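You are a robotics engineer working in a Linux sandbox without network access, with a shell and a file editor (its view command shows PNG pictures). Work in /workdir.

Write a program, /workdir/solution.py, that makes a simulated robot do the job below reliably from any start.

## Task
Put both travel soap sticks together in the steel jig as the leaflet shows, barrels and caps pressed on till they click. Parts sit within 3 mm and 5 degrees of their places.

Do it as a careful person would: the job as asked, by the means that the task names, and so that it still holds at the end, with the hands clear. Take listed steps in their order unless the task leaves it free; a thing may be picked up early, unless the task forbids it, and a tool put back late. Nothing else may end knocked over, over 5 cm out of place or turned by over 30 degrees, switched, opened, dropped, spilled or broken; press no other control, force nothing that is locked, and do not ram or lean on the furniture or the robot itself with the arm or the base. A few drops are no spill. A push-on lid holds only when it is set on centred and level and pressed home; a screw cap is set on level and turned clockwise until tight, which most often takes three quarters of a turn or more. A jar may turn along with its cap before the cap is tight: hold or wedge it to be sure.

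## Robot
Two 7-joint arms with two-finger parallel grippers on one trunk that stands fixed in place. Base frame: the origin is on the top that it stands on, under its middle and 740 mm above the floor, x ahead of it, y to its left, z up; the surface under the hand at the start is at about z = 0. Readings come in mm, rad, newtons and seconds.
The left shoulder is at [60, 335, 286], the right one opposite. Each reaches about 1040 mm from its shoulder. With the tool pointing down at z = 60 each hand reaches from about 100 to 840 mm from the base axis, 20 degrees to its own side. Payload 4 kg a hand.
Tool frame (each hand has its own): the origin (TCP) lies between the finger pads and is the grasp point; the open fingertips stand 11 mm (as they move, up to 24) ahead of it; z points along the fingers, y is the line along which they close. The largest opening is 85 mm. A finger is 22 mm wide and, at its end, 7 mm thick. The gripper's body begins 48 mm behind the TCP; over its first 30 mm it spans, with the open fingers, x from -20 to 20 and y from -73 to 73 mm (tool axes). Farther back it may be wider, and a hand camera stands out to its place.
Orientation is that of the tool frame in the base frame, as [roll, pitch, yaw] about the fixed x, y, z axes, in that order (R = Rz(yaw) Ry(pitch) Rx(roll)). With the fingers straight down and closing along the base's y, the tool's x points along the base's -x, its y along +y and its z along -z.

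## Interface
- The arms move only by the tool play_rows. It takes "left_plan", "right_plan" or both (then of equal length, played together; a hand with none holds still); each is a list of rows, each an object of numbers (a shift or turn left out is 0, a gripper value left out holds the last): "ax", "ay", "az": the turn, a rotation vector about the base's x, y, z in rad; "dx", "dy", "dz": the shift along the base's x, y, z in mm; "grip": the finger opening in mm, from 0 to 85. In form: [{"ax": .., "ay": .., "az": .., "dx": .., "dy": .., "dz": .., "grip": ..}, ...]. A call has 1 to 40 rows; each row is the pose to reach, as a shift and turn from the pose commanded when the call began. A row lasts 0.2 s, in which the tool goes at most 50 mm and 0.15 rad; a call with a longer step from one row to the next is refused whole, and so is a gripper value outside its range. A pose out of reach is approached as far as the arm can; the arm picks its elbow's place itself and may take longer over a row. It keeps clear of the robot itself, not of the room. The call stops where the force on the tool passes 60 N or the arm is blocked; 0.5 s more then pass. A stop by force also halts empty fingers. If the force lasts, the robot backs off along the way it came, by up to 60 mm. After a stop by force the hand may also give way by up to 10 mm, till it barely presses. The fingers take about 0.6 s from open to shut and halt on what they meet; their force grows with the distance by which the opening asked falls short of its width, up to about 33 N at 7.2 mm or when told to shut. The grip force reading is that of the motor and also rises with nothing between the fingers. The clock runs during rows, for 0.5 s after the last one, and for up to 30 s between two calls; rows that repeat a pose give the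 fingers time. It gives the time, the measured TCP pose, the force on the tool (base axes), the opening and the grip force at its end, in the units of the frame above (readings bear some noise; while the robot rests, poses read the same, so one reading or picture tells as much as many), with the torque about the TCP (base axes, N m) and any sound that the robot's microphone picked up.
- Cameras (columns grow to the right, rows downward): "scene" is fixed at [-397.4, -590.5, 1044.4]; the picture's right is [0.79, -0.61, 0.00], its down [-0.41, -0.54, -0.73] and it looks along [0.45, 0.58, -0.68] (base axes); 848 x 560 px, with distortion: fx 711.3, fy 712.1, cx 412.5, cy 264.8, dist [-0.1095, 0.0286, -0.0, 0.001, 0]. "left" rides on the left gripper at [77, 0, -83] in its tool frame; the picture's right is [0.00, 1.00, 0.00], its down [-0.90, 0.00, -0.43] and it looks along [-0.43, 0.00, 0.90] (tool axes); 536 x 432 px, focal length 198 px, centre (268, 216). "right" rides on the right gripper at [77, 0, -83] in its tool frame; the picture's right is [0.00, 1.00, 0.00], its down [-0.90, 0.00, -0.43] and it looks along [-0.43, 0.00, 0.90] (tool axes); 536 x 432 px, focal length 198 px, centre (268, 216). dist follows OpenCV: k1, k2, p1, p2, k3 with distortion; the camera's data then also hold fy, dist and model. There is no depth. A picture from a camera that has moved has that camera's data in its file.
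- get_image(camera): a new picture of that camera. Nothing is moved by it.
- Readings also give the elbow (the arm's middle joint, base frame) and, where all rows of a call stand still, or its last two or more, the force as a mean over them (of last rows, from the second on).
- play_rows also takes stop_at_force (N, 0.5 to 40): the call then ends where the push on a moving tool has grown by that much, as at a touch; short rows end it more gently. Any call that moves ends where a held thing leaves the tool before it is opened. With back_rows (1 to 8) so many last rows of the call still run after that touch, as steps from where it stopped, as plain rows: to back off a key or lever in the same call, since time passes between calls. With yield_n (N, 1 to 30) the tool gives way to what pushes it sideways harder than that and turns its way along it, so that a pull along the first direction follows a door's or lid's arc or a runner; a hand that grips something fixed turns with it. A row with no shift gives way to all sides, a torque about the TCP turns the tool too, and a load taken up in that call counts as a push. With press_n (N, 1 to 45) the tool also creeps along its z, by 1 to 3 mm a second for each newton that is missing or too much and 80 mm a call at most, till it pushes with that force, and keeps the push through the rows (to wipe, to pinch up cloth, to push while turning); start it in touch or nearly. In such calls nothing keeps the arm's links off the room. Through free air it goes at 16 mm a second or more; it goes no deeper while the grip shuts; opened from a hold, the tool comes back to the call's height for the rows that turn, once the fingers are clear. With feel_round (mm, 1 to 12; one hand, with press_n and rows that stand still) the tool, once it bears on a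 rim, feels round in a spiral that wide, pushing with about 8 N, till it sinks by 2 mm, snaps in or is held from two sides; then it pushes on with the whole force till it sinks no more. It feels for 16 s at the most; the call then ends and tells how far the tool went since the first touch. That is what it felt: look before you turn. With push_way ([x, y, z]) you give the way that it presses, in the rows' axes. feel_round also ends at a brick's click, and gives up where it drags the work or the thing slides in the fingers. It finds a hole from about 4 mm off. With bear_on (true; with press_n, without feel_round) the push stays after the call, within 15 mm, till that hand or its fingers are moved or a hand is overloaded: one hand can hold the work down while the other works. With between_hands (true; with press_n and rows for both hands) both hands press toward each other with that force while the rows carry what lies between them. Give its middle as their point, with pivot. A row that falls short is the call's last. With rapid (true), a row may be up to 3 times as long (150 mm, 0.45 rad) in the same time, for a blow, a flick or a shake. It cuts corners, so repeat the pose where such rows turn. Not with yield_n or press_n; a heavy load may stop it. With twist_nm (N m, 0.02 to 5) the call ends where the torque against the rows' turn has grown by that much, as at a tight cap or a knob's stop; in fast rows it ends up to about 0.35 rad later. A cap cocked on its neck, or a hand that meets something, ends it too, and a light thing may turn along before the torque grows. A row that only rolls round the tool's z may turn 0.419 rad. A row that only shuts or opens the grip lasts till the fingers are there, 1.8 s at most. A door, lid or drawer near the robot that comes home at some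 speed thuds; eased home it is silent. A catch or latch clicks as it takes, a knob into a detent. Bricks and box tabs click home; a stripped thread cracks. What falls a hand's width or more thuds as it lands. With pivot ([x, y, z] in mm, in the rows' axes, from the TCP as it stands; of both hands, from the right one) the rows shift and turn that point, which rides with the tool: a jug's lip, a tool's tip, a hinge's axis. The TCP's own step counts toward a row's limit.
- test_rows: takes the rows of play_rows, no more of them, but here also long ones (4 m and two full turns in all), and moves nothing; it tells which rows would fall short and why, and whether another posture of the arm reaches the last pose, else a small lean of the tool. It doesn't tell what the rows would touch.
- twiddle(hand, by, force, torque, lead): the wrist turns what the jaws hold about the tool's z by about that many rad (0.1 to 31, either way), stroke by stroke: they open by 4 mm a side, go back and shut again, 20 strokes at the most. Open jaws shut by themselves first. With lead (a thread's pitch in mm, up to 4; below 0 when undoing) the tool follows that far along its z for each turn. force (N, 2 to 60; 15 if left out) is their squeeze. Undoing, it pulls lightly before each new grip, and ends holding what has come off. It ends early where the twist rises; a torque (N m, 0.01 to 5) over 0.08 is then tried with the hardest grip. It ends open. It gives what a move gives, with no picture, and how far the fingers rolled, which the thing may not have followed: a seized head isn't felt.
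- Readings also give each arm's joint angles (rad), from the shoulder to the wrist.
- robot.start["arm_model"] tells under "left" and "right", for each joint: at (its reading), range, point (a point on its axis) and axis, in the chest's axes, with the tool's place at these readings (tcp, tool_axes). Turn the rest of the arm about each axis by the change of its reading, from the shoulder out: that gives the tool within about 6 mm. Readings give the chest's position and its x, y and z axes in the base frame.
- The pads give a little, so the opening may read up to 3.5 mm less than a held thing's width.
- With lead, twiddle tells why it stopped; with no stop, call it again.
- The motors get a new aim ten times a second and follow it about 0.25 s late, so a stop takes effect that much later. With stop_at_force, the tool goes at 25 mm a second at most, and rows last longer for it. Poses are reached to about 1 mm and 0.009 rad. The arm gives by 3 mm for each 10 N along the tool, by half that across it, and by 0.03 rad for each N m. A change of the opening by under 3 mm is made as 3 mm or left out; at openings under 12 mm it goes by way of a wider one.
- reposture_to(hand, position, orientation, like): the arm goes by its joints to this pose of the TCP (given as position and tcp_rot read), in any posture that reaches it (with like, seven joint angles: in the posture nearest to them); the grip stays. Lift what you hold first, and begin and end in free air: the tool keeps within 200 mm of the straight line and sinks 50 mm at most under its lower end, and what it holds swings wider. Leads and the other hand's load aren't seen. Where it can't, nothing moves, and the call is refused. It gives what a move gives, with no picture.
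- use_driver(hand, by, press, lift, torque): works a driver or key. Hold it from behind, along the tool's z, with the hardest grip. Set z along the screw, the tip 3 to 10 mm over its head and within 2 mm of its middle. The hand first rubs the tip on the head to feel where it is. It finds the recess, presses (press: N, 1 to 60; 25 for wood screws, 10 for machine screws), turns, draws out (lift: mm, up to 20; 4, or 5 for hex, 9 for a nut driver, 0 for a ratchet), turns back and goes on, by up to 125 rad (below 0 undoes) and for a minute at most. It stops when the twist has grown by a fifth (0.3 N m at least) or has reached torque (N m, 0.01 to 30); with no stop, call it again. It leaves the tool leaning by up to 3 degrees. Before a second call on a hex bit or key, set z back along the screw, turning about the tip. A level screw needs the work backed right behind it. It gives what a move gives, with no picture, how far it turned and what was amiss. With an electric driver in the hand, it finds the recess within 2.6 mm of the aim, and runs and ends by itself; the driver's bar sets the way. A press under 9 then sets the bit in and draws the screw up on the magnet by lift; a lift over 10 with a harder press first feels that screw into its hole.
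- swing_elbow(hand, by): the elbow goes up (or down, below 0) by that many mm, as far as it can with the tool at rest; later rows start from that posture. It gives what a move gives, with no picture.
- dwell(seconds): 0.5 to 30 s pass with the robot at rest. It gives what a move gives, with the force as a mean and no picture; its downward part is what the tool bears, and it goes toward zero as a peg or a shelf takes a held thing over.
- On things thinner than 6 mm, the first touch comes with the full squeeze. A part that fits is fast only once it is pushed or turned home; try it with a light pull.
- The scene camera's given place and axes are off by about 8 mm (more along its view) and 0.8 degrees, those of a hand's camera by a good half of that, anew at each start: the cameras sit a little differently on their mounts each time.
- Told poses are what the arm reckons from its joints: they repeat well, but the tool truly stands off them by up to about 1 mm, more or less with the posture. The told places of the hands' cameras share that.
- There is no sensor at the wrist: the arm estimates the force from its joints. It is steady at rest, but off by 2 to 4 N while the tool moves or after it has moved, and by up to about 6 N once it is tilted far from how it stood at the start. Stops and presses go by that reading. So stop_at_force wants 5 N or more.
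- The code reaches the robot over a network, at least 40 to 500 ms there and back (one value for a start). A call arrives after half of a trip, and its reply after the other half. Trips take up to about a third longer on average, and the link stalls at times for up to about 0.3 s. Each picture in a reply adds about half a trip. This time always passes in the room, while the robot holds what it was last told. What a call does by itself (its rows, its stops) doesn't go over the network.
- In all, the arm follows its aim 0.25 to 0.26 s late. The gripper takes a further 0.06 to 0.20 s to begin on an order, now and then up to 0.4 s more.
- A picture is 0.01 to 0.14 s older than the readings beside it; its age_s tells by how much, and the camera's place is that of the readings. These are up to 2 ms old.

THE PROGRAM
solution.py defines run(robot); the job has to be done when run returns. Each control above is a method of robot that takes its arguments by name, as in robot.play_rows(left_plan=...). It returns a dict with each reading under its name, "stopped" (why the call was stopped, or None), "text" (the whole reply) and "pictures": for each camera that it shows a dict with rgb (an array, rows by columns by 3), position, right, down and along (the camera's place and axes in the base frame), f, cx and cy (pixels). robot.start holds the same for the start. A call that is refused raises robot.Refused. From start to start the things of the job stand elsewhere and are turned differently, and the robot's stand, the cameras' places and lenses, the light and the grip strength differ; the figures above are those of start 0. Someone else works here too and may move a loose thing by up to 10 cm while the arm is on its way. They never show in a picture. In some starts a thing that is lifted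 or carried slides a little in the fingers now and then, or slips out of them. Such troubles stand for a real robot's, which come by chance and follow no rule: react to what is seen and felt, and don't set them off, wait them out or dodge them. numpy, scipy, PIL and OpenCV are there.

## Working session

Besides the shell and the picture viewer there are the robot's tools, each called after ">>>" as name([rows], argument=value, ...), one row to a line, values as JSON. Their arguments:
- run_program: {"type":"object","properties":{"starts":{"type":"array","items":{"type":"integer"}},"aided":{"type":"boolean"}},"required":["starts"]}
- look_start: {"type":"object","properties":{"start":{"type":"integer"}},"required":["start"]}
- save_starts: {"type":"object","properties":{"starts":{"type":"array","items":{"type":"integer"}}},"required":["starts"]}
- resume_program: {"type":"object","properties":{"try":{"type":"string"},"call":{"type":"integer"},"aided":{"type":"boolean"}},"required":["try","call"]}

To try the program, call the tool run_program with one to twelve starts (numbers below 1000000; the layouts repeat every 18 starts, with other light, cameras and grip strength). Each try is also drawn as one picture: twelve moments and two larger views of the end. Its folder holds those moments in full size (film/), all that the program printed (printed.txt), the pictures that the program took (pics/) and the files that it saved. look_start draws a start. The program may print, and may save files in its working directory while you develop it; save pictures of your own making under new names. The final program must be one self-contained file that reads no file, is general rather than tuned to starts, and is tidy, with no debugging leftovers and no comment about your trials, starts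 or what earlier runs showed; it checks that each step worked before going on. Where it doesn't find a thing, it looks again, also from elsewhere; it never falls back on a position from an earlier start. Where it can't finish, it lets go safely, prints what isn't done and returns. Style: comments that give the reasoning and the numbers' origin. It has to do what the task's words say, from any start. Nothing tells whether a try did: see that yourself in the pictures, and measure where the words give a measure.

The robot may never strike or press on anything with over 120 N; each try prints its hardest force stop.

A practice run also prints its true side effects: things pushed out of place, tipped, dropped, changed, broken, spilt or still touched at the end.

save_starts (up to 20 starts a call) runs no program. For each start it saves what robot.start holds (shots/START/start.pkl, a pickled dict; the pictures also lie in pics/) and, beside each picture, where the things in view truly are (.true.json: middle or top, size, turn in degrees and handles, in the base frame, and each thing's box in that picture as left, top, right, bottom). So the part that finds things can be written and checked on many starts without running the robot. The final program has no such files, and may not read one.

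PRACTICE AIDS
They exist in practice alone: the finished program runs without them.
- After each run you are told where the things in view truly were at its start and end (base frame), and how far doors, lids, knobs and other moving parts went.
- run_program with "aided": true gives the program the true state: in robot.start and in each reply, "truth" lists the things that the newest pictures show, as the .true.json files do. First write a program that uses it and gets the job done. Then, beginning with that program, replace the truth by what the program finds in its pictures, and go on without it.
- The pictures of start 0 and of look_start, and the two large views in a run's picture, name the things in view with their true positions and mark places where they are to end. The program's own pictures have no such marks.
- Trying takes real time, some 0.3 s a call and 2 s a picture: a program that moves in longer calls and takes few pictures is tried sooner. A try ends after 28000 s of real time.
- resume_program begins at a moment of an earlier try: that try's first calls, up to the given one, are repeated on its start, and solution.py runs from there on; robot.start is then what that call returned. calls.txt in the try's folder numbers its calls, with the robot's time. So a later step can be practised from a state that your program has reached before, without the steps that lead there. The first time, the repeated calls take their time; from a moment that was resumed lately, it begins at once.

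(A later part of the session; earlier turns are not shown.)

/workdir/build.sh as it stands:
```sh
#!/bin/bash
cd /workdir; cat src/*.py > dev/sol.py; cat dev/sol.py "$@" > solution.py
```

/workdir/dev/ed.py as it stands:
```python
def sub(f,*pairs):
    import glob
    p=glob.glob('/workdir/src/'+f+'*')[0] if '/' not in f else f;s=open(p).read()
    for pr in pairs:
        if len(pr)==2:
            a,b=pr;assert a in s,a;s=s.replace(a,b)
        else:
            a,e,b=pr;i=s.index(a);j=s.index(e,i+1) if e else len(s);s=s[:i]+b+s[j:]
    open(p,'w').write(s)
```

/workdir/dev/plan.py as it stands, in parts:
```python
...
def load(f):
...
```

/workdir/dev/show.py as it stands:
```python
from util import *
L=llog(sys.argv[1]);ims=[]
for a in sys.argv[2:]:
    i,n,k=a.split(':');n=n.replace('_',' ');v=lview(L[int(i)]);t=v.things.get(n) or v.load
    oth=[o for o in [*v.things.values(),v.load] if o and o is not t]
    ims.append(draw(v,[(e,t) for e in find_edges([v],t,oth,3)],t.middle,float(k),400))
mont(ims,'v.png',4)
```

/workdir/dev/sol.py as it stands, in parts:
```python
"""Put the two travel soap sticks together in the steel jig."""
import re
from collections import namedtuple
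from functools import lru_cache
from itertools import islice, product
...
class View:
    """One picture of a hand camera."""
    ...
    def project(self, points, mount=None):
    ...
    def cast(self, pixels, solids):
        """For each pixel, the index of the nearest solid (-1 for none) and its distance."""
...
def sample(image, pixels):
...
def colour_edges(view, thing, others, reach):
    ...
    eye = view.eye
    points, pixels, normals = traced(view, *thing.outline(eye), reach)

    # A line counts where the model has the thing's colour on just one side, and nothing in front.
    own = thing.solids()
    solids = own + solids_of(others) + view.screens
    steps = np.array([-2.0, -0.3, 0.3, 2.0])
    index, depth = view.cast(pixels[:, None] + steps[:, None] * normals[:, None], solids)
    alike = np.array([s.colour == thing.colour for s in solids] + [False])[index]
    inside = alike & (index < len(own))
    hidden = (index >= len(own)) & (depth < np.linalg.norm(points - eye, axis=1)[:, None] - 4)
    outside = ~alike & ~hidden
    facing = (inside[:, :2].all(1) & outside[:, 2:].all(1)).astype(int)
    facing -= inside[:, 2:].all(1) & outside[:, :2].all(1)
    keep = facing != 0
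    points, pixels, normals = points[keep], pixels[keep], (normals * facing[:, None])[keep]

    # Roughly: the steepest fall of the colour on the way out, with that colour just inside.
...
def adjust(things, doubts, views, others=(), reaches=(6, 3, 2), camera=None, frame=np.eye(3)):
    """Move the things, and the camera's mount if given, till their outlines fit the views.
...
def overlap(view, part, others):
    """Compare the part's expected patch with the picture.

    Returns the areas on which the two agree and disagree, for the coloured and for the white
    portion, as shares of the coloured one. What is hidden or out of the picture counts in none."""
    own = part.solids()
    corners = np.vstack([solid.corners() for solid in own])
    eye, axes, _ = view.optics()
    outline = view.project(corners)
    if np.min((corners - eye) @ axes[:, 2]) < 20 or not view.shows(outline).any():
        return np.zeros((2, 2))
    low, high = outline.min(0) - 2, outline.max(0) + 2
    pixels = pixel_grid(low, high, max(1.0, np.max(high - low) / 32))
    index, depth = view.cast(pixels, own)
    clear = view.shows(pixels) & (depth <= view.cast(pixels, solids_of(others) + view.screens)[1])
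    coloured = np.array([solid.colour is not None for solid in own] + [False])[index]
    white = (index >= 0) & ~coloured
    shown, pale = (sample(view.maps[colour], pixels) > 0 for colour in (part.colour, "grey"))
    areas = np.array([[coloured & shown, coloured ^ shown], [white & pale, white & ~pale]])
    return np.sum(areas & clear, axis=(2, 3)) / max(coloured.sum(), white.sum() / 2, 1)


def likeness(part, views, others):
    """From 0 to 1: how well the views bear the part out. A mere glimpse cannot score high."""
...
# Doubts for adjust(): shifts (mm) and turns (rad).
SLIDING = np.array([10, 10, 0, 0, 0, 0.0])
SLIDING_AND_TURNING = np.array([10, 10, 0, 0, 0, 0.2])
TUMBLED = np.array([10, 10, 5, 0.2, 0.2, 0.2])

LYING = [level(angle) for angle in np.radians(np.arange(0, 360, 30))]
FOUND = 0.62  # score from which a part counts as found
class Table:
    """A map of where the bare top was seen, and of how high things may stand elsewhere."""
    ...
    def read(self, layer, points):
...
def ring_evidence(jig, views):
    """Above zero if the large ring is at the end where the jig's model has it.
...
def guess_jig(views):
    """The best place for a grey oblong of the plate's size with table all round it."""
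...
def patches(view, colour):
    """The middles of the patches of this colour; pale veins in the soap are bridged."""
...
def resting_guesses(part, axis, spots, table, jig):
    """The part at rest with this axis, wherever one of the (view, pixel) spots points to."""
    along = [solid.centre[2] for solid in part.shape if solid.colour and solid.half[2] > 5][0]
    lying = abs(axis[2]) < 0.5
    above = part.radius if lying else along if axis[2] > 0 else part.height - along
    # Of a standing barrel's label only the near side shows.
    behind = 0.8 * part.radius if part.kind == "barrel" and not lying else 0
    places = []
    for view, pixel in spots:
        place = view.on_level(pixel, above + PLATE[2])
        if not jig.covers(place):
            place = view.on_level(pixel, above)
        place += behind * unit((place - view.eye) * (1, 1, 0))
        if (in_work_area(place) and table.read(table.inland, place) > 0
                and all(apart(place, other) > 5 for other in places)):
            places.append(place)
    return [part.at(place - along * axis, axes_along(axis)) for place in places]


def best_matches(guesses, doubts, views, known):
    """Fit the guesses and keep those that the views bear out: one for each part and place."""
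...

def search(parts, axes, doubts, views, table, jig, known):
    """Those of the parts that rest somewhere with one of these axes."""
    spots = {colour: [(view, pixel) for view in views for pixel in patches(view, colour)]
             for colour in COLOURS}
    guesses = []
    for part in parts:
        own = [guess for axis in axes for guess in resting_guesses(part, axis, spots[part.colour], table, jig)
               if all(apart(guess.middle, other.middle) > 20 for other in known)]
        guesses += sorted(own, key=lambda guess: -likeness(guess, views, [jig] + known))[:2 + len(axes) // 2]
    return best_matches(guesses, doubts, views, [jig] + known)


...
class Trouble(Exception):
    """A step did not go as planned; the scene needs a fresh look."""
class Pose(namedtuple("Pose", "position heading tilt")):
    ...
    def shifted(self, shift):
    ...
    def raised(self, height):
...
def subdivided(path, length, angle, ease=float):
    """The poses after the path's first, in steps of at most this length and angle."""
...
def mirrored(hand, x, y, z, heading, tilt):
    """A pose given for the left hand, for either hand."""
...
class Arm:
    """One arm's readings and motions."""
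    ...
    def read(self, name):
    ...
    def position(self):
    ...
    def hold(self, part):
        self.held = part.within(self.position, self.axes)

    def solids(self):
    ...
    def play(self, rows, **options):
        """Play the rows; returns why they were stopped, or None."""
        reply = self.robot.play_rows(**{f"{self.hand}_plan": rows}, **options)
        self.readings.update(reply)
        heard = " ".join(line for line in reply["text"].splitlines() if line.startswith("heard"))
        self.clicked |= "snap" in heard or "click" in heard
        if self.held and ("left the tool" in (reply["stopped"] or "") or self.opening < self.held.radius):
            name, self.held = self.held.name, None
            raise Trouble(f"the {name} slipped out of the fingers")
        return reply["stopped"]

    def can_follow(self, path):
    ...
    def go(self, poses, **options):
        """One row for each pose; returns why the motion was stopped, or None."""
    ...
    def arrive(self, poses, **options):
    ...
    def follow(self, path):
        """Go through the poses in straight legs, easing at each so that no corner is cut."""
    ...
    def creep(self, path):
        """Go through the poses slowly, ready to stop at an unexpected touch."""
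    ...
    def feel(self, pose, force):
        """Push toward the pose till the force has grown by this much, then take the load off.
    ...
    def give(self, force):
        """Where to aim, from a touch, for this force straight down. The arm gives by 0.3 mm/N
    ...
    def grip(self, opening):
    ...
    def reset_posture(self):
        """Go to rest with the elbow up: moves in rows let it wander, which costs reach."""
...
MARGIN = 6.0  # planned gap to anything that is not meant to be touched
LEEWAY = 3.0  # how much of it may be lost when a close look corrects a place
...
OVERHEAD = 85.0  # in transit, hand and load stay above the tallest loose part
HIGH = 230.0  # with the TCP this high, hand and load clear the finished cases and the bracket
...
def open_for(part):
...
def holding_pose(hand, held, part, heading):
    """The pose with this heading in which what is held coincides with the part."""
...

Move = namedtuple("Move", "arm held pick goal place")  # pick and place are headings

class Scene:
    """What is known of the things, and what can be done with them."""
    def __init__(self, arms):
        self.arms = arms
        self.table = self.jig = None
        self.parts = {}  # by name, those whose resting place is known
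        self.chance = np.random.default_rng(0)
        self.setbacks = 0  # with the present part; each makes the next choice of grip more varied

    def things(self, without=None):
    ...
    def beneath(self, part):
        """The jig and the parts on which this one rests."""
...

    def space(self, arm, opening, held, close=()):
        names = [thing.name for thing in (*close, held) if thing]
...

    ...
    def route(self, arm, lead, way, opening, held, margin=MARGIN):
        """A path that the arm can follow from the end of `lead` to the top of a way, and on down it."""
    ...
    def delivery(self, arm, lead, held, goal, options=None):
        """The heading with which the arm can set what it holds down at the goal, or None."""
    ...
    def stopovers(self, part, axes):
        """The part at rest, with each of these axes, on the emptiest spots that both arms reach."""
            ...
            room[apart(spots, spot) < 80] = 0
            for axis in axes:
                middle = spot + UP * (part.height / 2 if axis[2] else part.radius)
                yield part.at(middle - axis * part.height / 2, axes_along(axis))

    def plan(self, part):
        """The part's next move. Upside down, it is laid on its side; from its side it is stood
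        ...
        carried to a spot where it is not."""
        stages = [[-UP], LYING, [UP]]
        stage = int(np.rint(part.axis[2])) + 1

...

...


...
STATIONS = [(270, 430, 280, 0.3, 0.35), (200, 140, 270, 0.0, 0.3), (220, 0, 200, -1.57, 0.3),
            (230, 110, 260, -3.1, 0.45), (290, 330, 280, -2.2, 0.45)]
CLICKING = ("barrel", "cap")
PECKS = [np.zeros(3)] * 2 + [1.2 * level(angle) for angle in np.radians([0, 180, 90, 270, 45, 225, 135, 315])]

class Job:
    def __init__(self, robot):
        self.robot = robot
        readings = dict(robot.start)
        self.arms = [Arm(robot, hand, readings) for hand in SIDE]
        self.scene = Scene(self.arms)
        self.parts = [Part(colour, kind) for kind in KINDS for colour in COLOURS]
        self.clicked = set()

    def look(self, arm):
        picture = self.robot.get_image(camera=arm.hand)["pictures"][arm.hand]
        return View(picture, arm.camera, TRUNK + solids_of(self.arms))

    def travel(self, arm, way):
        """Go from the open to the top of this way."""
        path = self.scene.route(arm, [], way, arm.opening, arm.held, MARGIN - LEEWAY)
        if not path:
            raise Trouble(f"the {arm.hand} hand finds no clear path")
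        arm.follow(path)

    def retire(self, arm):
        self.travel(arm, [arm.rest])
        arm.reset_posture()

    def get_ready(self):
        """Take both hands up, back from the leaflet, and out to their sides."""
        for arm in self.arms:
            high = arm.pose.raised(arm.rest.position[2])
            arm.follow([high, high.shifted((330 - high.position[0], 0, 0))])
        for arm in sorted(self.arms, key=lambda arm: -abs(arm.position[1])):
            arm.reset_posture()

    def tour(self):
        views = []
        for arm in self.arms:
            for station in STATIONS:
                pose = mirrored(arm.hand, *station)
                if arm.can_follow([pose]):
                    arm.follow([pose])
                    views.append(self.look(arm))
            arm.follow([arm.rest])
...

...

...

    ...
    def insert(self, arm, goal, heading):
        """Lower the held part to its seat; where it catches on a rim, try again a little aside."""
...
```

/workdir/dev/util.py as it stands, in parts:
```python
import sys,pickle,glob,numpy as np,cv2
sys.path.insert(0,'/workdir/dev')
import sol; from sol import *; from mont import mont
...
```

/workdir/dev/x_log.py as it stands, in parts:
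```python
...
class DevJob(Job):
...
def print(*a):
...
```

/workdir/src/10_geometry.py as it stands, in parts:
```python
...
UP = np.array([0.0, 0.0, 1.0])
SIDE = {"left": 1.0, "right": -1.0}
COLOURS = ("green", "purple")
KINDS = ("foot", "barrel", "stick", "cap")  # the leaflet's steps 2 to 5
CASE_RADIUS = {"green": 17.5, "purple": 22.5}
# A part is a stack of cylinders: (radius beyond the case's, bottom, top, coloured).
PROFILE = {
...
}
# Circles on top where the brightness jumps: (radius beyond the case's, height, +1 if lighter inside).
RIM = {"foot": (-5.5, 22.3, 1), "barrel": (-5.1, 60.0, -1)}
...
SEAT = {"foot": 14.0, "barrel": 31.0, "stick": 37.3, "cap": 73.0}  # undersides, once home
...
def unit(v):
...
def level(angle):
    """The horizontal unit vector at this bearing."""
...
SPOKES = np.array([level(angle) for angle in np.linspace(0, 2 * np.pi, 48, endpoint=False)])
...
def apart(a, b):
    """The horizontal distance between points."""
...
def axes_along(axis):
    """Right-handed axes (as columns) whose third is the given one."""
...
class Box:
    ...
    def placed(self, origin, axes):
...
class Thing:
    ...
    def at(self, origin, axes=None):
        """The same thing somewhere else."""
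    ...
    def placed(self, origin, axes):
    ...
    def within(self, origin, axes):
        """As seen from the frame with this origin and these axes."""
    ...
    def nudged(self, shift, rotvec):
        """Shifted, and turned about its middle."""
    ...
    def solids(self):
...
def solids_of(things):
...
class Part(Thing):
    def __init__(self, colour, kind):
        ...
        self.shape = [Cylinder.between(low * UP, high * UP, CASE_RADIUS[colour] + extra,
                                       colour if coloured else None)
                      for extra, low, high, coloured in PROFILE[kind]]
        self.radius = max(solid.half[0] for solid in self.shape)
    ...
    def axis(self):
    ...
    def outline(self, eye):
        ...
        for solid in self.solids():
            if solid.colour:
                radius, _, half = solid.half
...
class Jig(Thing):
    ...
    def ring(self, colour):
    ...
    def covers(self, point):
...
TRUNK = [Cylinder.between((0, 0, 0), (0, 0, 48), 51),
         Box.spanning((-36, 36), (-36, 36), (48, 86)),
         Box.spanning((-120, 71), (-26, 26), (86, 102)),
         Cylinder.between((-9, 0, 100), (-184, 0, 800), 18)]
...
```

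View /workdir/v.png

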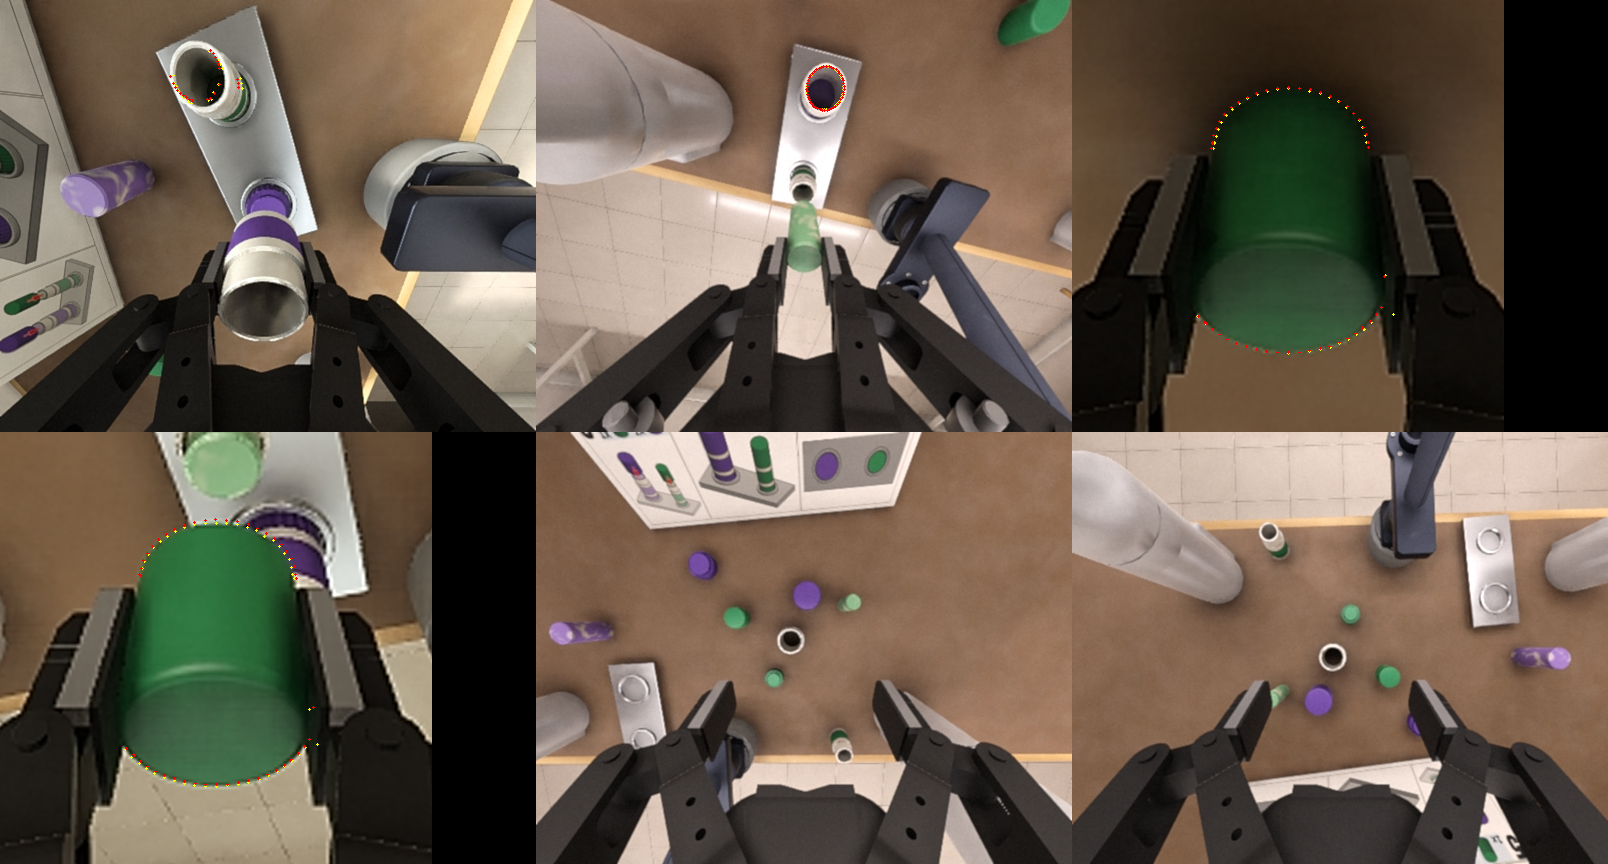

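```bash
cd /workdir
cat > /tmp/e.py <<'E'
import sys;sys.path.insert(0,'/workdir/dev')
from ed import sub
sub('10',("# A part is a stack of cylinders","# Circles on top",'''# A part is a stack of cylinders: (radius beyond the case's, bottom, top, look). It has its
# case's own colour or is white; through the barrel's two open ends anything may show.
PROFILE = {
    "foot": [(-0.2, 0, 16, "own"), (-5.3, 16, 21.8, "own"), (-6.6, 21.8, 23.3, "own")],
    "barrel": [(-5, -0.01, 60.01, "any"), (0, 0, 7.2, "white"), (0, 7.2, 33.3, "own"),
               (0, 33.3, 42, "white"), (-2.2, 42, 60, "white")],
    "stick": [(-6.8, 0, 1.5, "own"), (-5.5, 1.5, 68.5, "own"), (-6.8, 68.5, 70, "own")],
    "cap": [(0.5, 0, 38, "own"), (-1.5, 38, 40, "own")],
}
'''),("colour if coloured else None)",'colour if look == "own" else look)'),("high, coloured in","high, look in"),("if solid.colour:","if solid.colour == self.colour:"))
sub('20',("    coloured = np.array([solid.colour is not None","    shown, pale",'''    looks = np.array([solid.colour for solid in own] + [""])[index]
    coloured, white = looks == part.colour, looks == "white"
    clear &= looks != "any"
'''),("s.colour == thing.colour for s in solids] + [False])[index]\n    inside = alike & (index < len(own))","s.colour == thing.colour for s in solids] + [False])[index]\n    inside = alike & (index < len(own))"))
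sub('30',("SLIDING = np.array","TUMBLED","SLIDING = np.array([10, 10, 0, 0, 0, 0.2])\n"),
("if solid.colour and solid.half","if solid.colour == part.colour and solid.half"),
("def search(",None,'''def search(parts, tumbled, views, table, jig, known):
    """Those of the parts that stand somewhere or, if they may have tumbled, rest in any way."""
    spots = {colour: [(view, pixel) for view in views for pixel in patches(view, colour)]
             for colour in COLOURS}
    guesses = []
    for part, axes in product(parts, ATTITUDES if tumbled else ATTITUDES[-1:]):
        own = [guess for axis in axes for guess in resting_guesses(part, axis, spots[part.colour], table, jig)
               if all(apart(guess.middle, other.middle) > 20 for other in known)]
        guesses += sorted(own, key=lambda guess: -likeness(guess, views, [jig] + known))[:3 + len(axes) // 2]
    if tumbled:  # a part may also have dropped onto a stack and caught on a rim
        guesses += [part.at(jig.ring(colour) + (SEAT[part.kind] + proud) * UP)
                    for part, colour, proud in product(parts, COLOURS, (2, 10, 18))]
    found = best_matches(guesses, TUMBLED if tumbled else SLIDING, views, [jig] + known)
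    return [settled(part) for part in found]


def resting(part, spot, axis):
    """The part standing or lying on the table with its middle over this spot."""
    middle = np.array([*spot[:2], part.height / 2 if axis[2] else part.radius])
    return part.at(middle - axis * part.height / 2, axes_along(axis))


def settled(part):
    """A part that was measured as all but flat on the table is taken to be just that."""
    flat = resting(part, part.middle, unit(part.axis * (UP if abs(part.axis[2]) > 0.7 else 1 - UP)))
    return flat if flat.axis @ part.axis > np.cos(0.2) and part.middle[2] < flat.middle[2] + 2.5 else part


'''),("LYING = [level(angle) for angle in np.radians(np.arange(0, 360, 30))]","# A part's axis when it is upside down, on its side, and upright.\nATTITUDES = [[-UP], [level(angle) for angle in np.radians(np.arange(0, 360, 30))], [UP]]"))
sub('60',("            for axis in axes:\n                middle","    def plan","            yield from (resting(part, spot, axis) for axis in axes)\n\n"),
("        stages = [[-UP], LYING, [UP]]\n",""),("stages[","ATTITUDES["),
("        self.chance =","        self.home = set()  # names of the parts that were felt and seen to go home\n        self.chance ="),
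("    def space(self",'''    def shift_jig(self, jig):
        """Take over a new place of the jig, along with what is on it."""
        for name, part in self.parts.items():
            if self.jig.covers(part.middle):
                self.parts[name] = part.within(self.jig.origin, self.jig.axes).placed(jig.origin, jig.axes)
        self.jig = jig

    def forget(self, part):
        self.parts.pop(part.name, None)
        self.home.discard(part.name)

    def is_gone(self, part, views):
        right, wrong = sum(overlap(view, part, self.things(part))[0] for view in views)
        return wrong > 0.4 + 2 * right

    def take_stock(self, views):
        """Find the jig and the parts in the views of a tour, and calibrate the cameras on them."""
        first = self.table is None
        by_camera = {arm.camera: [view for view in views if view.camera is arm.camera] for arm in self.arms}
        jig = guess_jig(views)
        for camera, own in by_camera.items():
            (jig,), (seen,) = adjust([jig], [SLIDING], own, (), (12, 8, 4, 2), camera if first else None)
        if seen < 0.5:
            raise Trouble("the jig was not found")
        if (ring_evidence(jig, views) if first else jig.axes[:, 0] @ self.jig.axes[:, 0]) < 0:
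            jig = jig.nudged(0, np.pi * UP)
        self.shift_jig(jig)
        self.table = self.table or Table(views)

        self.home = {name for name in self.home if not self.is_gone(self.parts[name], views)}
        found = [part for part in self.parts.values() if part.name in self.home]
        loose = [part for part in self.parts.values() if part.name not in self.home]
        found += [part for part in best_matches(loose, SLIDING, views, [jig] + found)
                  if apart(part.middle, self.parts[part.name].middle) < 4]
        for tumbled in (False, True) if first else (True,):
            missing = [part for part in PARTS if all(part.name != other.name for other in found)]
            found += search(missing, tumbled, views, self.table, jig, found)
        for camera, own in by_camera.items():
            (jig, *found), _ = adjust([jig, *found], [SLIDING] * (1 + len(found)), own, (), (3, 2), camera)
        self.jig, self.parts = jig, {part.name: part for part in found}

    def space(self'''),("Move = namedtuple","PARTS = [Part(colour, kind) for kind in KINDS for colour in COLOURS]  # in the leaflet's order\nMove = namedtuple"))
sub('40',('''        if self.held and ("left the tool" in (reply["stopped"] or "") or self.opening < self.held.radius):
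''','''        lost = self.held and ("left the tool" in (reply["stopped"] or "") or self.opening < self.held.radius)
        if lost and not self.clicked:
'''),('''        self.held = part.within(self.position, self.axes)
''','''        self.held, self.clicked = part.within(self.position, self.axes), False
'''))
sub('70',("class Job:",None,'''class Job:
    def __init__(self, robot):
        self.robot = robot
        readings = dict(robot.start)
        self.arms = [Arm(robot, hand, readings) for hand in SIDE]
        self.scene = Scene(self.arms)

    def note(self, *args):
        pass

    # -- getting about

    def travel(self, arm, way):
        """Go from the open to the top of this way."""
        path = self.scene.route(arm, [], way, arm.opening, arm.held, MARGIN - LEEWAY)
        if not path:
            raise Trouble(f"the {arm.hand} hand finds no clear path")
        arm.follow(path)

    def way(self, arm, held, part, heading):
        """The way to the pose in which the hand holds the part at rest, from there outward."""
        pose = holding_pose(arm.hand, held, part, heading)
        way = self.scene.way(arm, pose, part, arm.held, MARGIN - LEEWAY)
        if not way:
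            raise Trouble(f"there is no room for the hand at the {part.name}")
        return way

    def withdraw(self, arm, part):
        """Rise into the open from where the part is: with it if it is held."""
        way = self.scene.way(arm, arm.pose, part, arm.held, 0)
        arm.follow(way[1:] if way else [arm.pose.raised(HIGH)])

    def retire(self, arm):
        try:
            self.travel(arm, [arm.rest])
        except Trouble:
            arm.go(subdivided([arm.pose, arm.pose.raised(300)], 20, 0.1))
        arm.reset_posture()

    def get_ready(self):
        """Take both hands up, back from the leaflet, and out to their sides."""
        for arm in self.arms:
            high = arm.pose.raised(arm.rest.position[2])
            arm.go(subdivided([arm.pose, high, high.shifted((330 - high.position[0], 0, 0))], 25, 0.1))
        for arm in sorted(self.arms, key=lambda arm: -abs(arm.position[1])):
            arm.reset_posture()

    # -- looking

    def look(self, arm):
        picture = self.robot.get_image(camera=arm.hand)["pictures"][arm.hand]
        return View(picture, arm.camera, TRUNK + solids_of(self.arms))

    def survey(self, stations):
        views = []
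        for arm in self.arms:
            arm.grip(85)
            for station in stations:
                pose = mirrored(arm.hand, *station)
                if arm.can_follow([pose]):
                    arm.follow([pose])
                    views.append(self.look(arm))
            arm.follow([arm.rest])
            arm.reset_posture()
        self.scene.take_stock(views)

    def inspect(self, arm):
        """A close view, in which nothing near the hand may have been moved."""
        view = self.look(arm)
        past_load = copy(view)
        past_load.screens = view.screens + (arm.load.solids() if arm.held else [])
        for part in self.scene.things()[1:]:
            if apart(part.middle, arm.position) < 200 and self.scene.is_gone(part, [past_load]):
                self.scene.forget(part)
                raise Trouble(f"the {part.name} is no longer where it was")
        return view

    def measure(self, arm, part):
        """The exact place of a part that should be at rest below the hand."""
        (found,), (seen,) = adjust([part], [SLIDING], [self.inspect(arm)], self.scene.things(part))
        self.note("measure", found, part, seen)
        if seen < 0.4:
            self.scene.forget(part)
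            raise Trouble(f"the {part.name} is not where it should be")
        self.scene.parts[part.name] = found
        return found

    def aim(self, arm, goal):
        """Look at the held part and at where it is to go; returns the corrected goal."""
        scene, view = self.scene, self.inspect(arm)
        (load,), (seen,) = adjust([arm.load], [SLIPPING], [view], scene.things(), (10, 6, 3, 2), frame=arm.axes)
        self.note("held", load, arm.load, seen)
        if np.linalg.norm(load.origin - arm.load.origin) > 2:  # less may be the picture's own error
            arm.hold(load)
        if not scene.jig.covers(goal.origin):
            pixels = view.project(goal.middle * (1, 1, 0) + np.vstack([r * SPOKES for r in (10, 25, 40)]))
            unexplained = view.cast(pixels, solids_of(scene.things() + [load]) + view.screens)[0] < 0
            if np.mean(unexplained & (sample(view.maps["grey"], pixels) > 0)) > 0.1:
                raise Trouble(f"something stands where the {goal.name} was to be set down")
            return goal
        (jig,), (seen,) = adjust([scene.jig], [SLIDING], [view], scene.things()[1:] + [load])
        self.note("jig", jig, scene.jig, seen)
        if seen < 0.5:
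            raise Trouble("the jig is no longer where it was")
        scene.shift_jig(jig)
        for part in scene.beneath(goal)[:-1]:
            (found,), (seen,) = adjust([part], [SLIDING / 5], [view], scene.things(part) + [load], (3, 2))
            self.note("base", found, part, seen)
            scene.parts[part.name] = found
        return scene.seat(goal)

    # -- handling

    def pick(self, arm, part, held, heading):
        self.travel(arm, self.way(arm, held, part, heading))
        part = self.measure(arm, part)
        arm.creep(self.way(arm, held, part, heading)[::-1])
        part = self.measure(arm, part)
        arm.grip(0)
        self.note("width", arm.opening)
        if abs(arm.opening - 2 * part.radius) > 4:  # the pads give by up to 3.5 mm
            raise Trouble(f"the fingers missed the {part.name}")
        part = self.measure(arm, part)
        arm.hold(part)
        self.scene.forget(part)
        self.withdraw(arm, part)

    def approach(self, arm, goal, heading):
        """Bring the held part to just above the goal; returns the pose that would set it there."""
        way = self.way(arm, arm.held, goal, heading)
        arm.creep(way[:0:-1])
        if apart(arm.position, way[1].position) > 0.3:
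            arm.arrive(way[1:2])
        self.note("aligned", arm.position - way[1].position)
        return way[0]

    def push_home(self, arm, home):
        """Lower the held part to where the tool should have this pose; tells if it got there."""
        clicks = arm.held.kind in CLICKING
        arm.feel(home.shifted((-8 if clicks else -2.5) * UP), 12)  # enough to slide it down a chamfer
        proud = arm.position[2] - home.position[2]
        self.note("felt", arm.read("contact_force"), arm.position - home.position)
        if clicks and proud < 8:
            # The bead is met about 3 mm above the seat, and push fits want up to 24 N.
            arm.feel(arm.pose.shifted(arm.give(28) - max(proud, 3) * UP), 30)
            self.note("pressed", arm.clicked, arm.read("contact_force"), arm.position - home.position)
        return arm.clicked if clicks else proud < 2.5

    def release(self, arm, part):
        self.scene.parts[part.name], arm.held = part, None
        arm.grip(open_for(part))
        self.withdraw(arm, part)
        self.measure(arm, part)

    def fit(self, arm, seat, heading):
        """Put the held part in its place; where it catches on a rim, try again a little aside."""
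        self.travel(arm, self.way(arm, arm.held, seat, heading))
        for peck in PECKS:
            seat = self.aim(arm, seat)
            if self.push_home(arm, self.approach(arm, seat.at(seat.origin + peck), heading)):
                self.scene.home.add(seat.name)
                return self.release(arm, seat)
            self.withdraw(arm, arm.load)
        raise Trouble(f"the {seat.name} does not go home")

    def set_down(self, arm, stop, heading):
        self.travel(arm, self.way(arm, arm.held, stop, heading))
        arm.feel(self.approach(arm, self.aim(arm, stop), heading).shifted(-2 * UP), 6)
        self.release(arm, stop)

    def make(self, move):
        self.note("move", move)
        self.pick(move.arm, self.scene.parts[move.goal.name], move.held, move.pick)
        deliver = self.fit if self.scene.jig.covers(move.goal.origin) else self.set_down
        deliver(move.arm, move.goal, move.place)
        self.retire(move.arm)

    def advance(self, part):
        """Take the part one move nearer to its place."""
        if part.name not in self.scene.parts:
            raise Trouble(f"the {part.name} was not found")
        for arm in self.arms:
            arm.grip(open_for(part))  # reach is tested with the present opening
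        move = self.scene.plan(self.scene.parts[part.name])
        if not move:
            raise Trouble(f"no hand can get at the {part.name}")
        self.make(move)

    # -- setbacks

    def unload(self, arm):
        """Set what is held down on a free spot; failing that, let go of it where it touches."""
        scene = self.scene
        stops = scene.stopovers(arm.held, [axis for axes in ATTITUDES[::-1] for axis in axes])
        while arm.held and (stop := next(stops, None)):
            with suppress(Trouble):
                if arm.load.middle[2] < OVERHEAD or scene.jig.covers(arm.load.middle):
                    arm.follow([arm.pose.raised(180)])
                heading = scene.delivery(arm, [], arm.held, stop)
                if heading is not None:
                    self.set_down(arm, stop, heading)
        if arm.held:
            arm.held = None
            arm.feel(arm.pose.shifted(-arm.position[2] * UP), 6)

    def free_hands(self, part):
        for arm in self.arms:
            if arm.held:
                self.unload(arm)
            if np.linalg.norm(arm.position - arm.rest.position) > 10:
                arm.grip(max(open_for(part), arm.opening))
                with suppress(Trouble):
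                    self.withdraw(arm, self.scene.parts.get(part.name, part))
                self.retire(arm)

    def to_do(self):
        return [part for part in PARTS if part.name not in self.scene.home]

    def work(self):
        self.get_ready()
        for _ in range(MOST_SETBACKS):
            try:
                self.survey(STATIONS + FURTHER_STATIONS * (self.scene.setbacks > 1))
                for part in self.to_do():
                    while part.name not in self.scene.home:
                        self.advance(part)
                    self.scene.setbacks = 0
                return
            except Trouble as trouble:
                print(f"Looking again: {trouble}.")
                self.scene.setbacks += 1
                self.free_hands((self.to_do() or PARTS[-1:])[0])
                if self.scene.setbacks > 4:
                    return


def run(robot):
    Job(robot).work()
'''),("CLICKING =",'''FURTHER_STATIONS = [(400, 120, 380, -0.8, 0.2), (400, 420, 380, 0.6, 0.2), (120, 600, 380, 2.6, 0.3)]
SLIPPING = np.array([3, 0.3, 3, 0, 0.1, 0])  # doubts in the tool's axes: the pads leave three free
MOST_SETBACKS = 20
CLICKING ='''))
sub('00',("from functools","from contextlib import suppress\nfrom copy import copy\nfrom functools"),("import re\n",""))
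E
python3 /tmp/e.py
cat > dev/x_tumble.py <<'E'

def _work(s):
    s.get_ready();s.survey(STATIONS);sc=s.scene
    for n,stages in [('green cap',[1]),('purple cap',[1,0]),('green foot',[1,0]),('purple barrel',[1,0]),('green barrel',[1]),('green stick',[1])]:
        try:
          for st in stages:
            p=sc.parts[n]
            for a in s.arms:a.grip(open_for(p))
            m=next(filter(None,(sc.move(p,g) for g in sc.stopovers(p,ATTITUDES[st]) if st==stages[-1] or next(filter(None,(sc.move(g,h) for h in sc.stopovers(g,ATTITUDES[0]))),None))),None)
            if not m: print('none',n,st);break
            s.make(m)
        except Trouble as t:
            print(t);s.free_hands(p);s.survey(STATIONS)
    print('call',s.robot.n)
    s.survey(STATIONS+FURTHER_STATIONS)
DevJob.work=_work
E
./build.sh dev/x_log.py dev/x_tumble.py; python3 -c "import solution"
```

```text
(no output)
```

>>> run_program(starts=[0], aided=true)

```text
start 0: the program ran to its end; ended at 884 s after 598 calls; force stops 0; side effects: none; picture: runs/013_start0/film.png
truly, at the start (base frame, mm): steel jig middle [113.0, 115.0, 10.0], turned 0.0 degrees; purple soap stick middle [236.0, 10.0, 35.0], turned -55.0 degrees; green case foot middle [222.0, -121.0, 12.0], turned 158.0 degrees; green soap stick middle [58.0, -131.0, 35.0], turned 19.0 degrees; purple case barrel middle [131.0, 239.0, 30.0], turned -101.0 degrees; purple case cap middle [114.0, 2.0, 20.0], turned -1.0 degrees; green case barrel middle [305.0, 100.0, 30.0], turned 22.0 degrees; green case cap middle [297.0, 373.0, 20.0], turned 24.0 degrees; soap stick leaflet middle [487.0, 82.0, 133.0], turned -93.0 degrees
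truly, at the end (base frame, mm): steel jig middle [113.0, 115.0, 10.0], turned 0.0 degrees; purple case foot middle [139.0, 427.0, 12.0], turned 64.0 degrees; purple soap stick middle [236.0, 10.0, 35.0], turned -55.0 degrees; green case foot middle [160.0, -200.0, 12.0], turned -118.0 degrees; green soap stick middle [140.0, -70.0, 35.0], turned 71.0 degrees; purple case barrel middle [131.0, 239.0, 30.0], turned -101.0 degrees; green case barrel middle [292.0, 68.0, 18.0], turned 50.0 degrees; green case cap middle [216.0, 413.0, 20.0], turned 30.0 degrees
the green cap is no longer where it was
solution.py:1495: RuntimeWarning: invalid value encountered in arccos
  f,o,seen=a;T=TRUTH.get(f.name);t='  %s %s d%s lean %.1f seen %.2f'%(tag,f.name,f.origin-o.origin,np.degrees(np.arccos(min(1,f.axes[2,2]))),seen)
the purple barrel is not where it should be
the green barrel slipped out of the fingers
there is no room for the hand at the green stick
call 546
```

```bash
cd /workdir; grep -vE "aligned|width" runs/013_start0/notes.txt | cut -c1-210 | head -80
```

```text
[42/9]MOVE green cap right tilt 55 pick 75 place 0 goal [ 260. -250.   18.] [1. 0. 0.]
[45/10]  measure green cap d[-0.2 -0.7  0. ] lean 0.0 seen 1.00 err[-0.4 -0.9  0. ] tilt 0
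!! the green cap is no longer where it was
[93/21]MOVE purple cap left tilt -35 pick -30 place -90 goal [ 280. -270.   23.] [0. 1. 0.]
[96/22]  measure purple cap d[-0.7 -0.3  0. ] lean 0.0 seen 1.00 err[-0.4 -0.6  0. ] tilt 0
[98/23]  measure purple cap d[0.  0.2 0. ] lean 0.0 seen 0.97 err[-0.4 -0.4  0. ] tilt 0
[100/24]  measure purple cap d[-0.1  0.3  0. ] lean 0.0 seen 0.84 err[-0.5 -0.1  0. ] tilt 0
[104/25]  held purple cap d[-0.6  0.5  1.1] lean 90.1 seen 0.96 err[0.6 0.4 0.1] tilt 90
[111/26]  measure purple cap d[-3.7  0.4  0. ] lean 90.0 seen 1.00 err[0.4 0.4 0. ] tilt 90
[115/26]MOVE purple cap right tilt 135 pick 90 place 90 goal [ 280. -250.   40.] [-0. -0. -1.]
[118/27]  measure purple cap d[-0.9 -0.3  0. ] lean 90.0 seen 0.98 err[-0.2  0.2  0. ] tilt 90
[120/28]  measure purple cap d[ 0.9 -0.4  0. ] lean 90.0 seen 0.98 err[ 0.3 -0.3  0. ] tilt 90
[122/29]  measure purple cap d[0.6 0.3 0. ] lean 90.0 seen 0.97 err[0.7 0.  0. ] tilt 90
[126/30]  held purple cap d[ 0.   0.1 -0.6] lean 178.9 seen 0.88 err[0.1 0.3 0. ] tilt 180
[132/31]  measure purple cap d[0.3 0.9 0. ] lean 180.0 seen 0.62 err[ 0.3 -0.1  0. ] tilt 180
  #138 test_rows None ["left hand would fall short: row 6, 7, 8 (row 6: the arm would meet the robot's body; short by 32.0 mm and 1.396 rad; another posture of the arm reaches the last pose)"]
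  #139 test_rows None ["left hand would fall short: row 7, 8, 9, 10 (row 7: the arm would meet the robot's body; short by 0.0 mm and 0.611 rad; another posture of the arm reaches the last pose)"]
  #140 test_rows None ["left hand would fall short: row 8, 9, 10 (row 8: the arm would meet the robot's body; short by 328.0 mm and 0.0 rad; another posture of the arm reaches the last pose)"]
  #141 test_rows None ["left hand would fall short: row 6, 7, 8 (row 6: the arm would meet the robot's body; short by 32.0 mm and 1.396 rad; another posture of the arm reaches the last pose)"]
  #142 test_rows None ["left hand would fall short: row 7, 8, 9, 10 (row 7: the arm would meet the robot's body; short by 0.0 mm and 0.611 rad; another posture of the arm reaches the last pose)"]
  #143 test_rows None ["left hand would fall short: row 8, 9, 10 (row 8: the arm would meet the robot's body; short by 328.0 mm and 0.0 rad; another posture of the arm reaches the last pose)"]
  #144 test_rows None ["left hand would fall short: row 6, 7, 8 (row 6: the arm would meet the robot's body; short by 32.0 mm and 1.396 rad; another posture of the arm reaches the last pose)"]
  #145 test_rows None ["left hand would fall short: row 7, 8, 9, 10 (row 7: the arm would meet the robot's body; short by 0.0 mm and 0.611 rad; another posture of the arm reaches the last pose)"]
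  #146 test_rows None ["left hand would fall short: row 8, 9, 10 (row 8: the arm would meet the robot's body; short by 328.0 mm and 0.0 rad; another posture of the arm reaches the last pose)"]
  #148 test_rows None ['left hand would fall short: row 10, 11, 12, 13 (row 10: joint 6, 7 at its end (1 is at the shoulder); short by 3.0 mm and 0.768 rad; another posture of the arm reaches th']
  #149 test_rows None ['left hand would fall short: row 13, 14, 15 (row 13: joint 6, 7 at its end (1 is at the shoulder); short by 94.0 mm and 0.0 rad; another posture of the arm reaches the las']
  #150 test_rows None ['left hand would fall short: row 11, 12, 13, 14, 15 (row 11: joint 6, 7 at its end (1 is at the shoulder); short by 3.0 mm and 0.803 rad; another posture of the arm reache']
  #151 test_rows None ['left hand would fall short: row 11, 14, 15, 16 (row 11: joint 6, 7 at its end (1 is at the shoulder); short by 2.0 mm and 0.105 rad; another posture of the arm reaches th']
  #152 test_rows None ["left hand would fall short: row 11, 12, 13, 14, 15, 16 (row 11: the arm would meet the robot's body; short by 4.0 mm and 1.257 rad; another posture of the arm reaches the"]
  #153 test_rows None ['left hand would fall short: row 12, 15, 16, 17, 18 (row 12: joint 6, 7 at its end (1 is at the shoulder); short by 2.0 mm and 0.105 rad; another posture of the arm reache']
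  #154 test_rows None ['left hand would fall short: row 11, 12, 13 (row 11: joint 6, 7 at its end (1 is at the shoulder); short by 2.0 mm and 0.524 rad; another posture of the arm reaches the la']
  #155 test_rows None ['left hand would fall short: row 13, 14, 15 (row 13: joint 6, 7 at its end (1 is at the shoulder); short by 103.0 mm and 0.0 rad; another posture of the arm reaches the la']
  #156 test_rows None ['left hand would fall short: row 13, 14, 15 (row 13: joint 6, 7 at its end (1 is at the shoulder); short by 113.0 mm and 0.0 rad; another posture of the arm reaches the la']
  #157 test_rows None ['left hand would fall short: row 14, 15, 16 (row 14: joint 6, 7 at its end (1 is at the shoulder); short by 84.0 mm and 0.0 rad; another posture of the arm reaches the las']
  #158 test_rows None ['left hand would fall short: row 15, 16, 17, 18 (row 15: joint 6, 7 at its end (1 is at the shoulder); short by 97.0 mm and 0.0 rad; another posture of the arm reaches the']
  #159 test_rows None ["left hand would fall short: row 12, 13, 15, 16, 17, 18 (row 12: the arm would meet the robot's body; short by 0.0 mm and 0.541 rad; another posture of the arm reaches the"]
  #160 test_rows None ['left hand would fall short: row 10, 11, 12, 13 (row 10: joint 6, 7 at its end (1 is at the shoulder); short by 3.0 mm and 0.89 rad; another posture of the arm reaches the']
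  #161 test_rows None ['left hand would fall short: row 13, 14, 15 (row 13: joint 6, 7 at its end (1 is at the shoulder); short by 99.0 mm and 0.0 rad; another posture of the arm reaches the las']
  #162 test_rows None ['left hand would fall short: row 13, 14, 15 (row 13: joint 6, 7 at its end (1 is at the shoulder); short by 107.0 mm and 0.0 rad; another posture of the arm reaches the la']
  #164 test_rows None ["left hand would fall short: row 10, 11, 12, 13, 14 (row 10: the arm would meet the robot's body; short by 2.0 mm and 0.942 rad; another posture of the arm reaches the las"]
  #165 test_rows None ["left hand would fall short: row 11, 12, 13, 14, 15, 16 (row 11: the arm would meet the robot's body; short by 2.0 mm and 0.96 rad; another posture of the arm reaches the "]
  #166 test_rows None ['left hand would fall short: row 15, 16, 17, 18 (row 15: joint 6, 7 at its end (1 is at the shoulder); short by 127.0 mm and 0.0 rad; another posture of the arm reaches th']
  #167 test_rows None ["left hand would fall short: row 10, 11, 12, 13, 14 (row 10: the arm would meet the robot's body; short by 1.0 mm and 0.925 rad; another posture of the arm reaches the las"]
  #168 test_rows None ["left hand would fall short: row 11, 12, 13, 14, 15, 16 (row 11: the arm would meet the robot's body; short by 1.0 mm and 0.977 rad; another posture of the arm reaches the"]
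  #169 test_rows None ["left hand would fall short: row 11, 12, 13, 14, 15, 16 (row 11: the arm would meet the robot's body; short by 1.0 mm and 0.995 rad; another posture of the arm reaches the"]
  #171 test_rows None ['left hand would fall short: row 11, 12, 13 (row 11: joint 6, 7 at its end (1 is at the shoulder); short by 2.0 mm and 0.681 rad; another posture of the arm reaches the la']
  #172 test_rows None ['left hand would fall short: row 13, 14, 15 (row 13: joint 6, 7 at its end (1 is at the shoulder); short by 120.0 mm and 0.0 rad; another posture of the arm reaches the la']
  #173 test_rows None ['left hand would fall short: row 12, 13, 14, 15 (row 12: joint 6, 7 at its end (1 is at the shoulder); short by 3.0 mm and 0.803 rad; another posture of the arm reaches th']
  #175 test_rows None ['right hand would fall short: row 6 (row 6: joint 4 at its end (1 is at the shoulder); short by 74.0 mm and 4.712 rad; another posture of the arm reaches the last pose)']
  #176 test_rows None ['right hand would fall short: row 7, 8 (row 7: joint 6, 7 at its end (1 is at the shoulder); short by 1.0 mm and 0.82 rad; another posture of the arm reaches the last pose']
  #177 test_rows None ['right hand would fall short: row 7, 8 (row 7: joint 6, 7 at its end (1 is at the shoulder); short by 2.0 mm and 0.576 rad; another posture of the arm reaches the last pos']
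[179/31]MOVE green foot right tilt 45 pick 165 place 90 goal [ 190.  -131.7   17.3] [0. 1. 0.]
[183/32]  measure green foot d[-0.2  0.5  0. ] lean 0.0 seen 0.99 err[-0.4 -0.1 -0.3] tilt 0
[185/33]  measure green foot d[ 0.4 -0.1 -0. ] lean 0.0 seen 0.93 err[ 0.  -0.2 -0.3] tilt 0
[187/34]  measure green foot d[0.4 0.7 0. ] lean 0.0 seen 0.84 err[ 0.4  0.5 -0.3] tilt 0
[191/35]  held green foot d[-0.7 -2.6 -1.9] lean 86.9 seen 0.92 err[ 0.6 -2.5 -0.7] tilt 90
[198/36]  measure green foot d[2.3 2.  0. ] lean 90.0 seen 0.80 err[ 0.   1.  -0.7] tilt 90
  #203 test_rows None ['left hand would fall short: row 10, 11, 12, 13 (row 10: joint 6, 7 at its end (1 is at the shoulder); short by 3.0 mm and 0.82 rad; another posture of the arm reaches the']
  #204 test_rows None ['left hand would fall short: row 13, 14, 15 (row 13: joint 6, 7 at its end (1 is at the shoulder); short by 94.0 mm and 0.0 rad; another posture of the arm reaches the las']
  #205 test_rows None ['left hand would fall short: row 9, 11, 12, 13, 14, 15 (row 9: joint 6 at its end (1 is at the shoulder); short by 20.0 mm and 0.0 rad; another posture of the arm reaches ']
  #206 test_rows None ["left hand would fall short: row 11, 14, 15, 16 (row 11: the arm would meet the robot's body; short by 0.0 mm and 0.401 rad; another posture of the arm reaches the last po"]
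  #207 test_rows None ['left hand would fall short: row 9, 12, 13, 15, 16, 17, 18 (row 9: joint 6 at its end (1 is at the shoulder); short by 20.0 mm and 0.0 rad; another posture of the arm reac']
  #208 test_rows None ['left hand would fall short: row 9, 12, 13, 15, 16, 17, 18 (row 9: joint 6 at its end (1 is at the shoulder); short by 60.0 mm and 0.0 rad; another posture of the arm reac']
  #209 test_rows None ['left hand would fall short: row 11, 12, 13 (row 11: joint 6, 7 at its end (1 is at the shoulder); short by 2.0 mm and 0.541 rad; another posture of the arm reaches the la']
  #210 test_rows None ['left hand would fall short: row 13, 14, 15 (row 13: joint 6, 7 at its end (1 is at the shoulder); short by 103.0 mm and 0.0 rad; another posture of the arm reaches the la']
  #211 test_rows None ['left hand would fall short: row 13, 14, 15 (row 13: joint 6, 7 at its end (1 is at the shoulder); short by 113.0 mm and 0.0 rad; another posture of the arm reaches the la']
  #212 test_rows None ["left hand would fall short: row 11, 14, 15, 16 (row 11: the arm would meet the robot's body; short by 0.0 mm and 0.297 rad; another posture of the arm reaches the last po"]
  #213 test_rows None ['left hand would fall short: row 9, 12, 13, 15, 16, 17, 18 (row 9: joint 6 at its end (1 is at the shoulder); short by 20.0 mm and 0.0 rad; another posture of the arm reac']
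  #214 test_rows None ['left hand would fall short: row 9, 12, 13, 15, 16, 17, 18 (row 9: joint 6 at its end (1 is at the shoulder); short by 60.0 mm and 0.0 rad; another posture of the arm reac']
  #215 test_rows None ['left hand would fall short: row 10, 11, 12, 13 (row 10: joint 6, 7 at its end (1 is at the shoulder); short by 3.0 mm and 0.942 rad; another posture of the arm reaches th']
  #216 test_rows None ['left hand would fall short: row 13, 14, 15 (row 13: joint 6, 7 at its end (1 is at the shoulder); short by 99.0 mm and 0.0 rad; another posture of the arm reaches the las']
  #217 test_rows None ['left hand would fall short: row 13, 14, 15 (row 13: joint 6, 7 at its end (1 is at the shoulder); short by 107.0 mm and 0.0 rad; another posture of the arm reaches the la']
  #219 test_rows None ['left hand would fall short: row 10, 11, 12, 13, 14 (row 10: joint 7 at its end (1 is at the shoulder); short by 2.0 mm and 0.942 rad; another posture of the arm reaches t']
  #220 test_rows None ["left hand would fall short: row 11, 12, 13, 14, 15, 16 (row 11: the arm would meet the robot's body; short by 2.0 mm and 0.96 rad; another posture of the arm reaches the "]
  #221 test_rows None ['left hand would fall short: row 15, 16, 17, 18 (row 15: joint 6, 7 at its end (1 is at the shoulder); short by 127.0 mm and 0.0 rad; another posture of the arm reaches th']
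  #222 test_rows None ["left hand would fall short: row 10, 11, 12, 13, 14 (row 10: the arm would meet the robot's body; short by 1.0 mm and 0.925 rad; another posture of the arm reaches the las"]
  #223 test_rows None ["left hand would fall short: row 11, 12, 13, 14, 15, 16 (row 11: the arm would meet the robot's body; short by 1.0 mm and 0.977 rad; another posture of the arm reaches the"]
  #224 test_rows None ["left hand would fall short: row 11, 12, 13, 14, 15, 16 (row 11: the arm would meet the robot's body; short by 1.0 mm and 0.995 rad; another posture of the arm reaches the"]
[226/36]MOVE green foot left tilt -125 pick -89 place -120 goal [ 160.  -200.    23.3] [-0. -0. -1.]
[229/37]  measure green foot d[-1.4  0.8  0. ] lean 90.0 seen 1.00 err[-1.   1.8 -0.7] tilt 90
```

```bash
cd /workdir && grep -c test_rows runs/013_start0/notes.txt; grep -vE "aligned|width|test_rows" runs/013_start0/notes.txt | cut -c1-150 | tail -n +23
```

```text
182
[229/37]  measure green foot d[-1.4  0.8  0. ] lean 90.0 seen 1.00 err[-1.   1.8 -0.7] tilt 90
[231/38]  measure green foot d[-0.1  0.2  0. ] lean 90.0 seen 0.94 err[-1.2  2.  -0.7] tilt 90
[233/39]  measure green foot d[0.3 0.2 0. ] lean 90.0 seen 0.69 err[-0.8  1.2 -0.7] tilt 90
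[237/40]  held green foot d[-0.7 -0.9 -1.5] lean 175.9 seen 0.86 err[ 0.4 -0.1 -2.6] tilt 179
[244/41]  measure green foot d[ 0.6 -0.5 -0. ] lean nan seen 1.00 err[ 0.6 -0.5 -0.4] tilt 180
[254/41]MOVE purple barrel left tilt -45 pick -45 place -150 goal [234.  235.   22.5] [0.9 0.5 0. ]
[257/42]  measure purple barrel d[-1.3  0.8  0. ] lean 0.0 seen 0.78 err[-1.4  0.1 -0. ] tilt 0
[259/43]  measure purple barrel d[-1.5  2.5  0. ] lean 0.0 seen 0.27 err[-2.9  2.6 -0. ] tilt 0
!! the purple barrel is not where it should be
[303/53]MOVE green barrel left tilt 55 pick -120 place 0 goal [230.  250.   17.5] [1. 0. 0.]
[306/54]  measure green barrel d[0.8 0.3 0. ] lean 0.0 seen 0.98 err[1.1 0.6 0. ] tilt 0
[308/55]  measure green barrel d[-0.1  0.3  0. ] lean 0.0 seen 0.88 err[1. 1. 0.] tilt 0
[310/56]  measure green barrel d[ 0.2 -0.3  0. ] lean 0.0 seen 0.97 err[1.2 0.6 0. ] tilt 0
  #313 play_rows stopped in row 25 (left hand): the held thing left the tool; the commanded pose is now the measured one []
!! the green barrel slipped out of the fingers
[481/66]MOVE green stick right tilt -25 pick 60 place 120 goal [122.5 -39.7  12. ] [ 0.5 -0.9  0. ]
[485/67]  measure green stick d[ 0.4 -1.2  0. ] lean 0.0 seen 1.00 err[-0.4 -1.5  0. ] tilt 0
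[487/68]  measure green stick d[-0.3  0.3  0. ] lean 0.0 seen 0.90 err[-0.7 -1.2  0. ] tilt 0
[489/69]  measure green stick d[ 0.4 -0.2  0. ] lean 0.0 seen 0.82 err[-0.3 -0.4  0. ] tilt 0
[496/70]  held green stick d[-6.1 10.7 -1.3] lean 85.9 seen 0.93 err[ 1.3 -0.6  1.7] tilt 88
!! there is no room for the hand at the green stick
[500/71]  held green stick d[-0.1  0.3 -0. ] lean 0.2 seen 0.98 err[-0.1  1.5  1.8] tilt 2
[506/72]  measure green stick d[-0.  0.  0.] lean 0.0 seen 1.00 err[-0.  0.  0.] tilt 0
!! call 546
```

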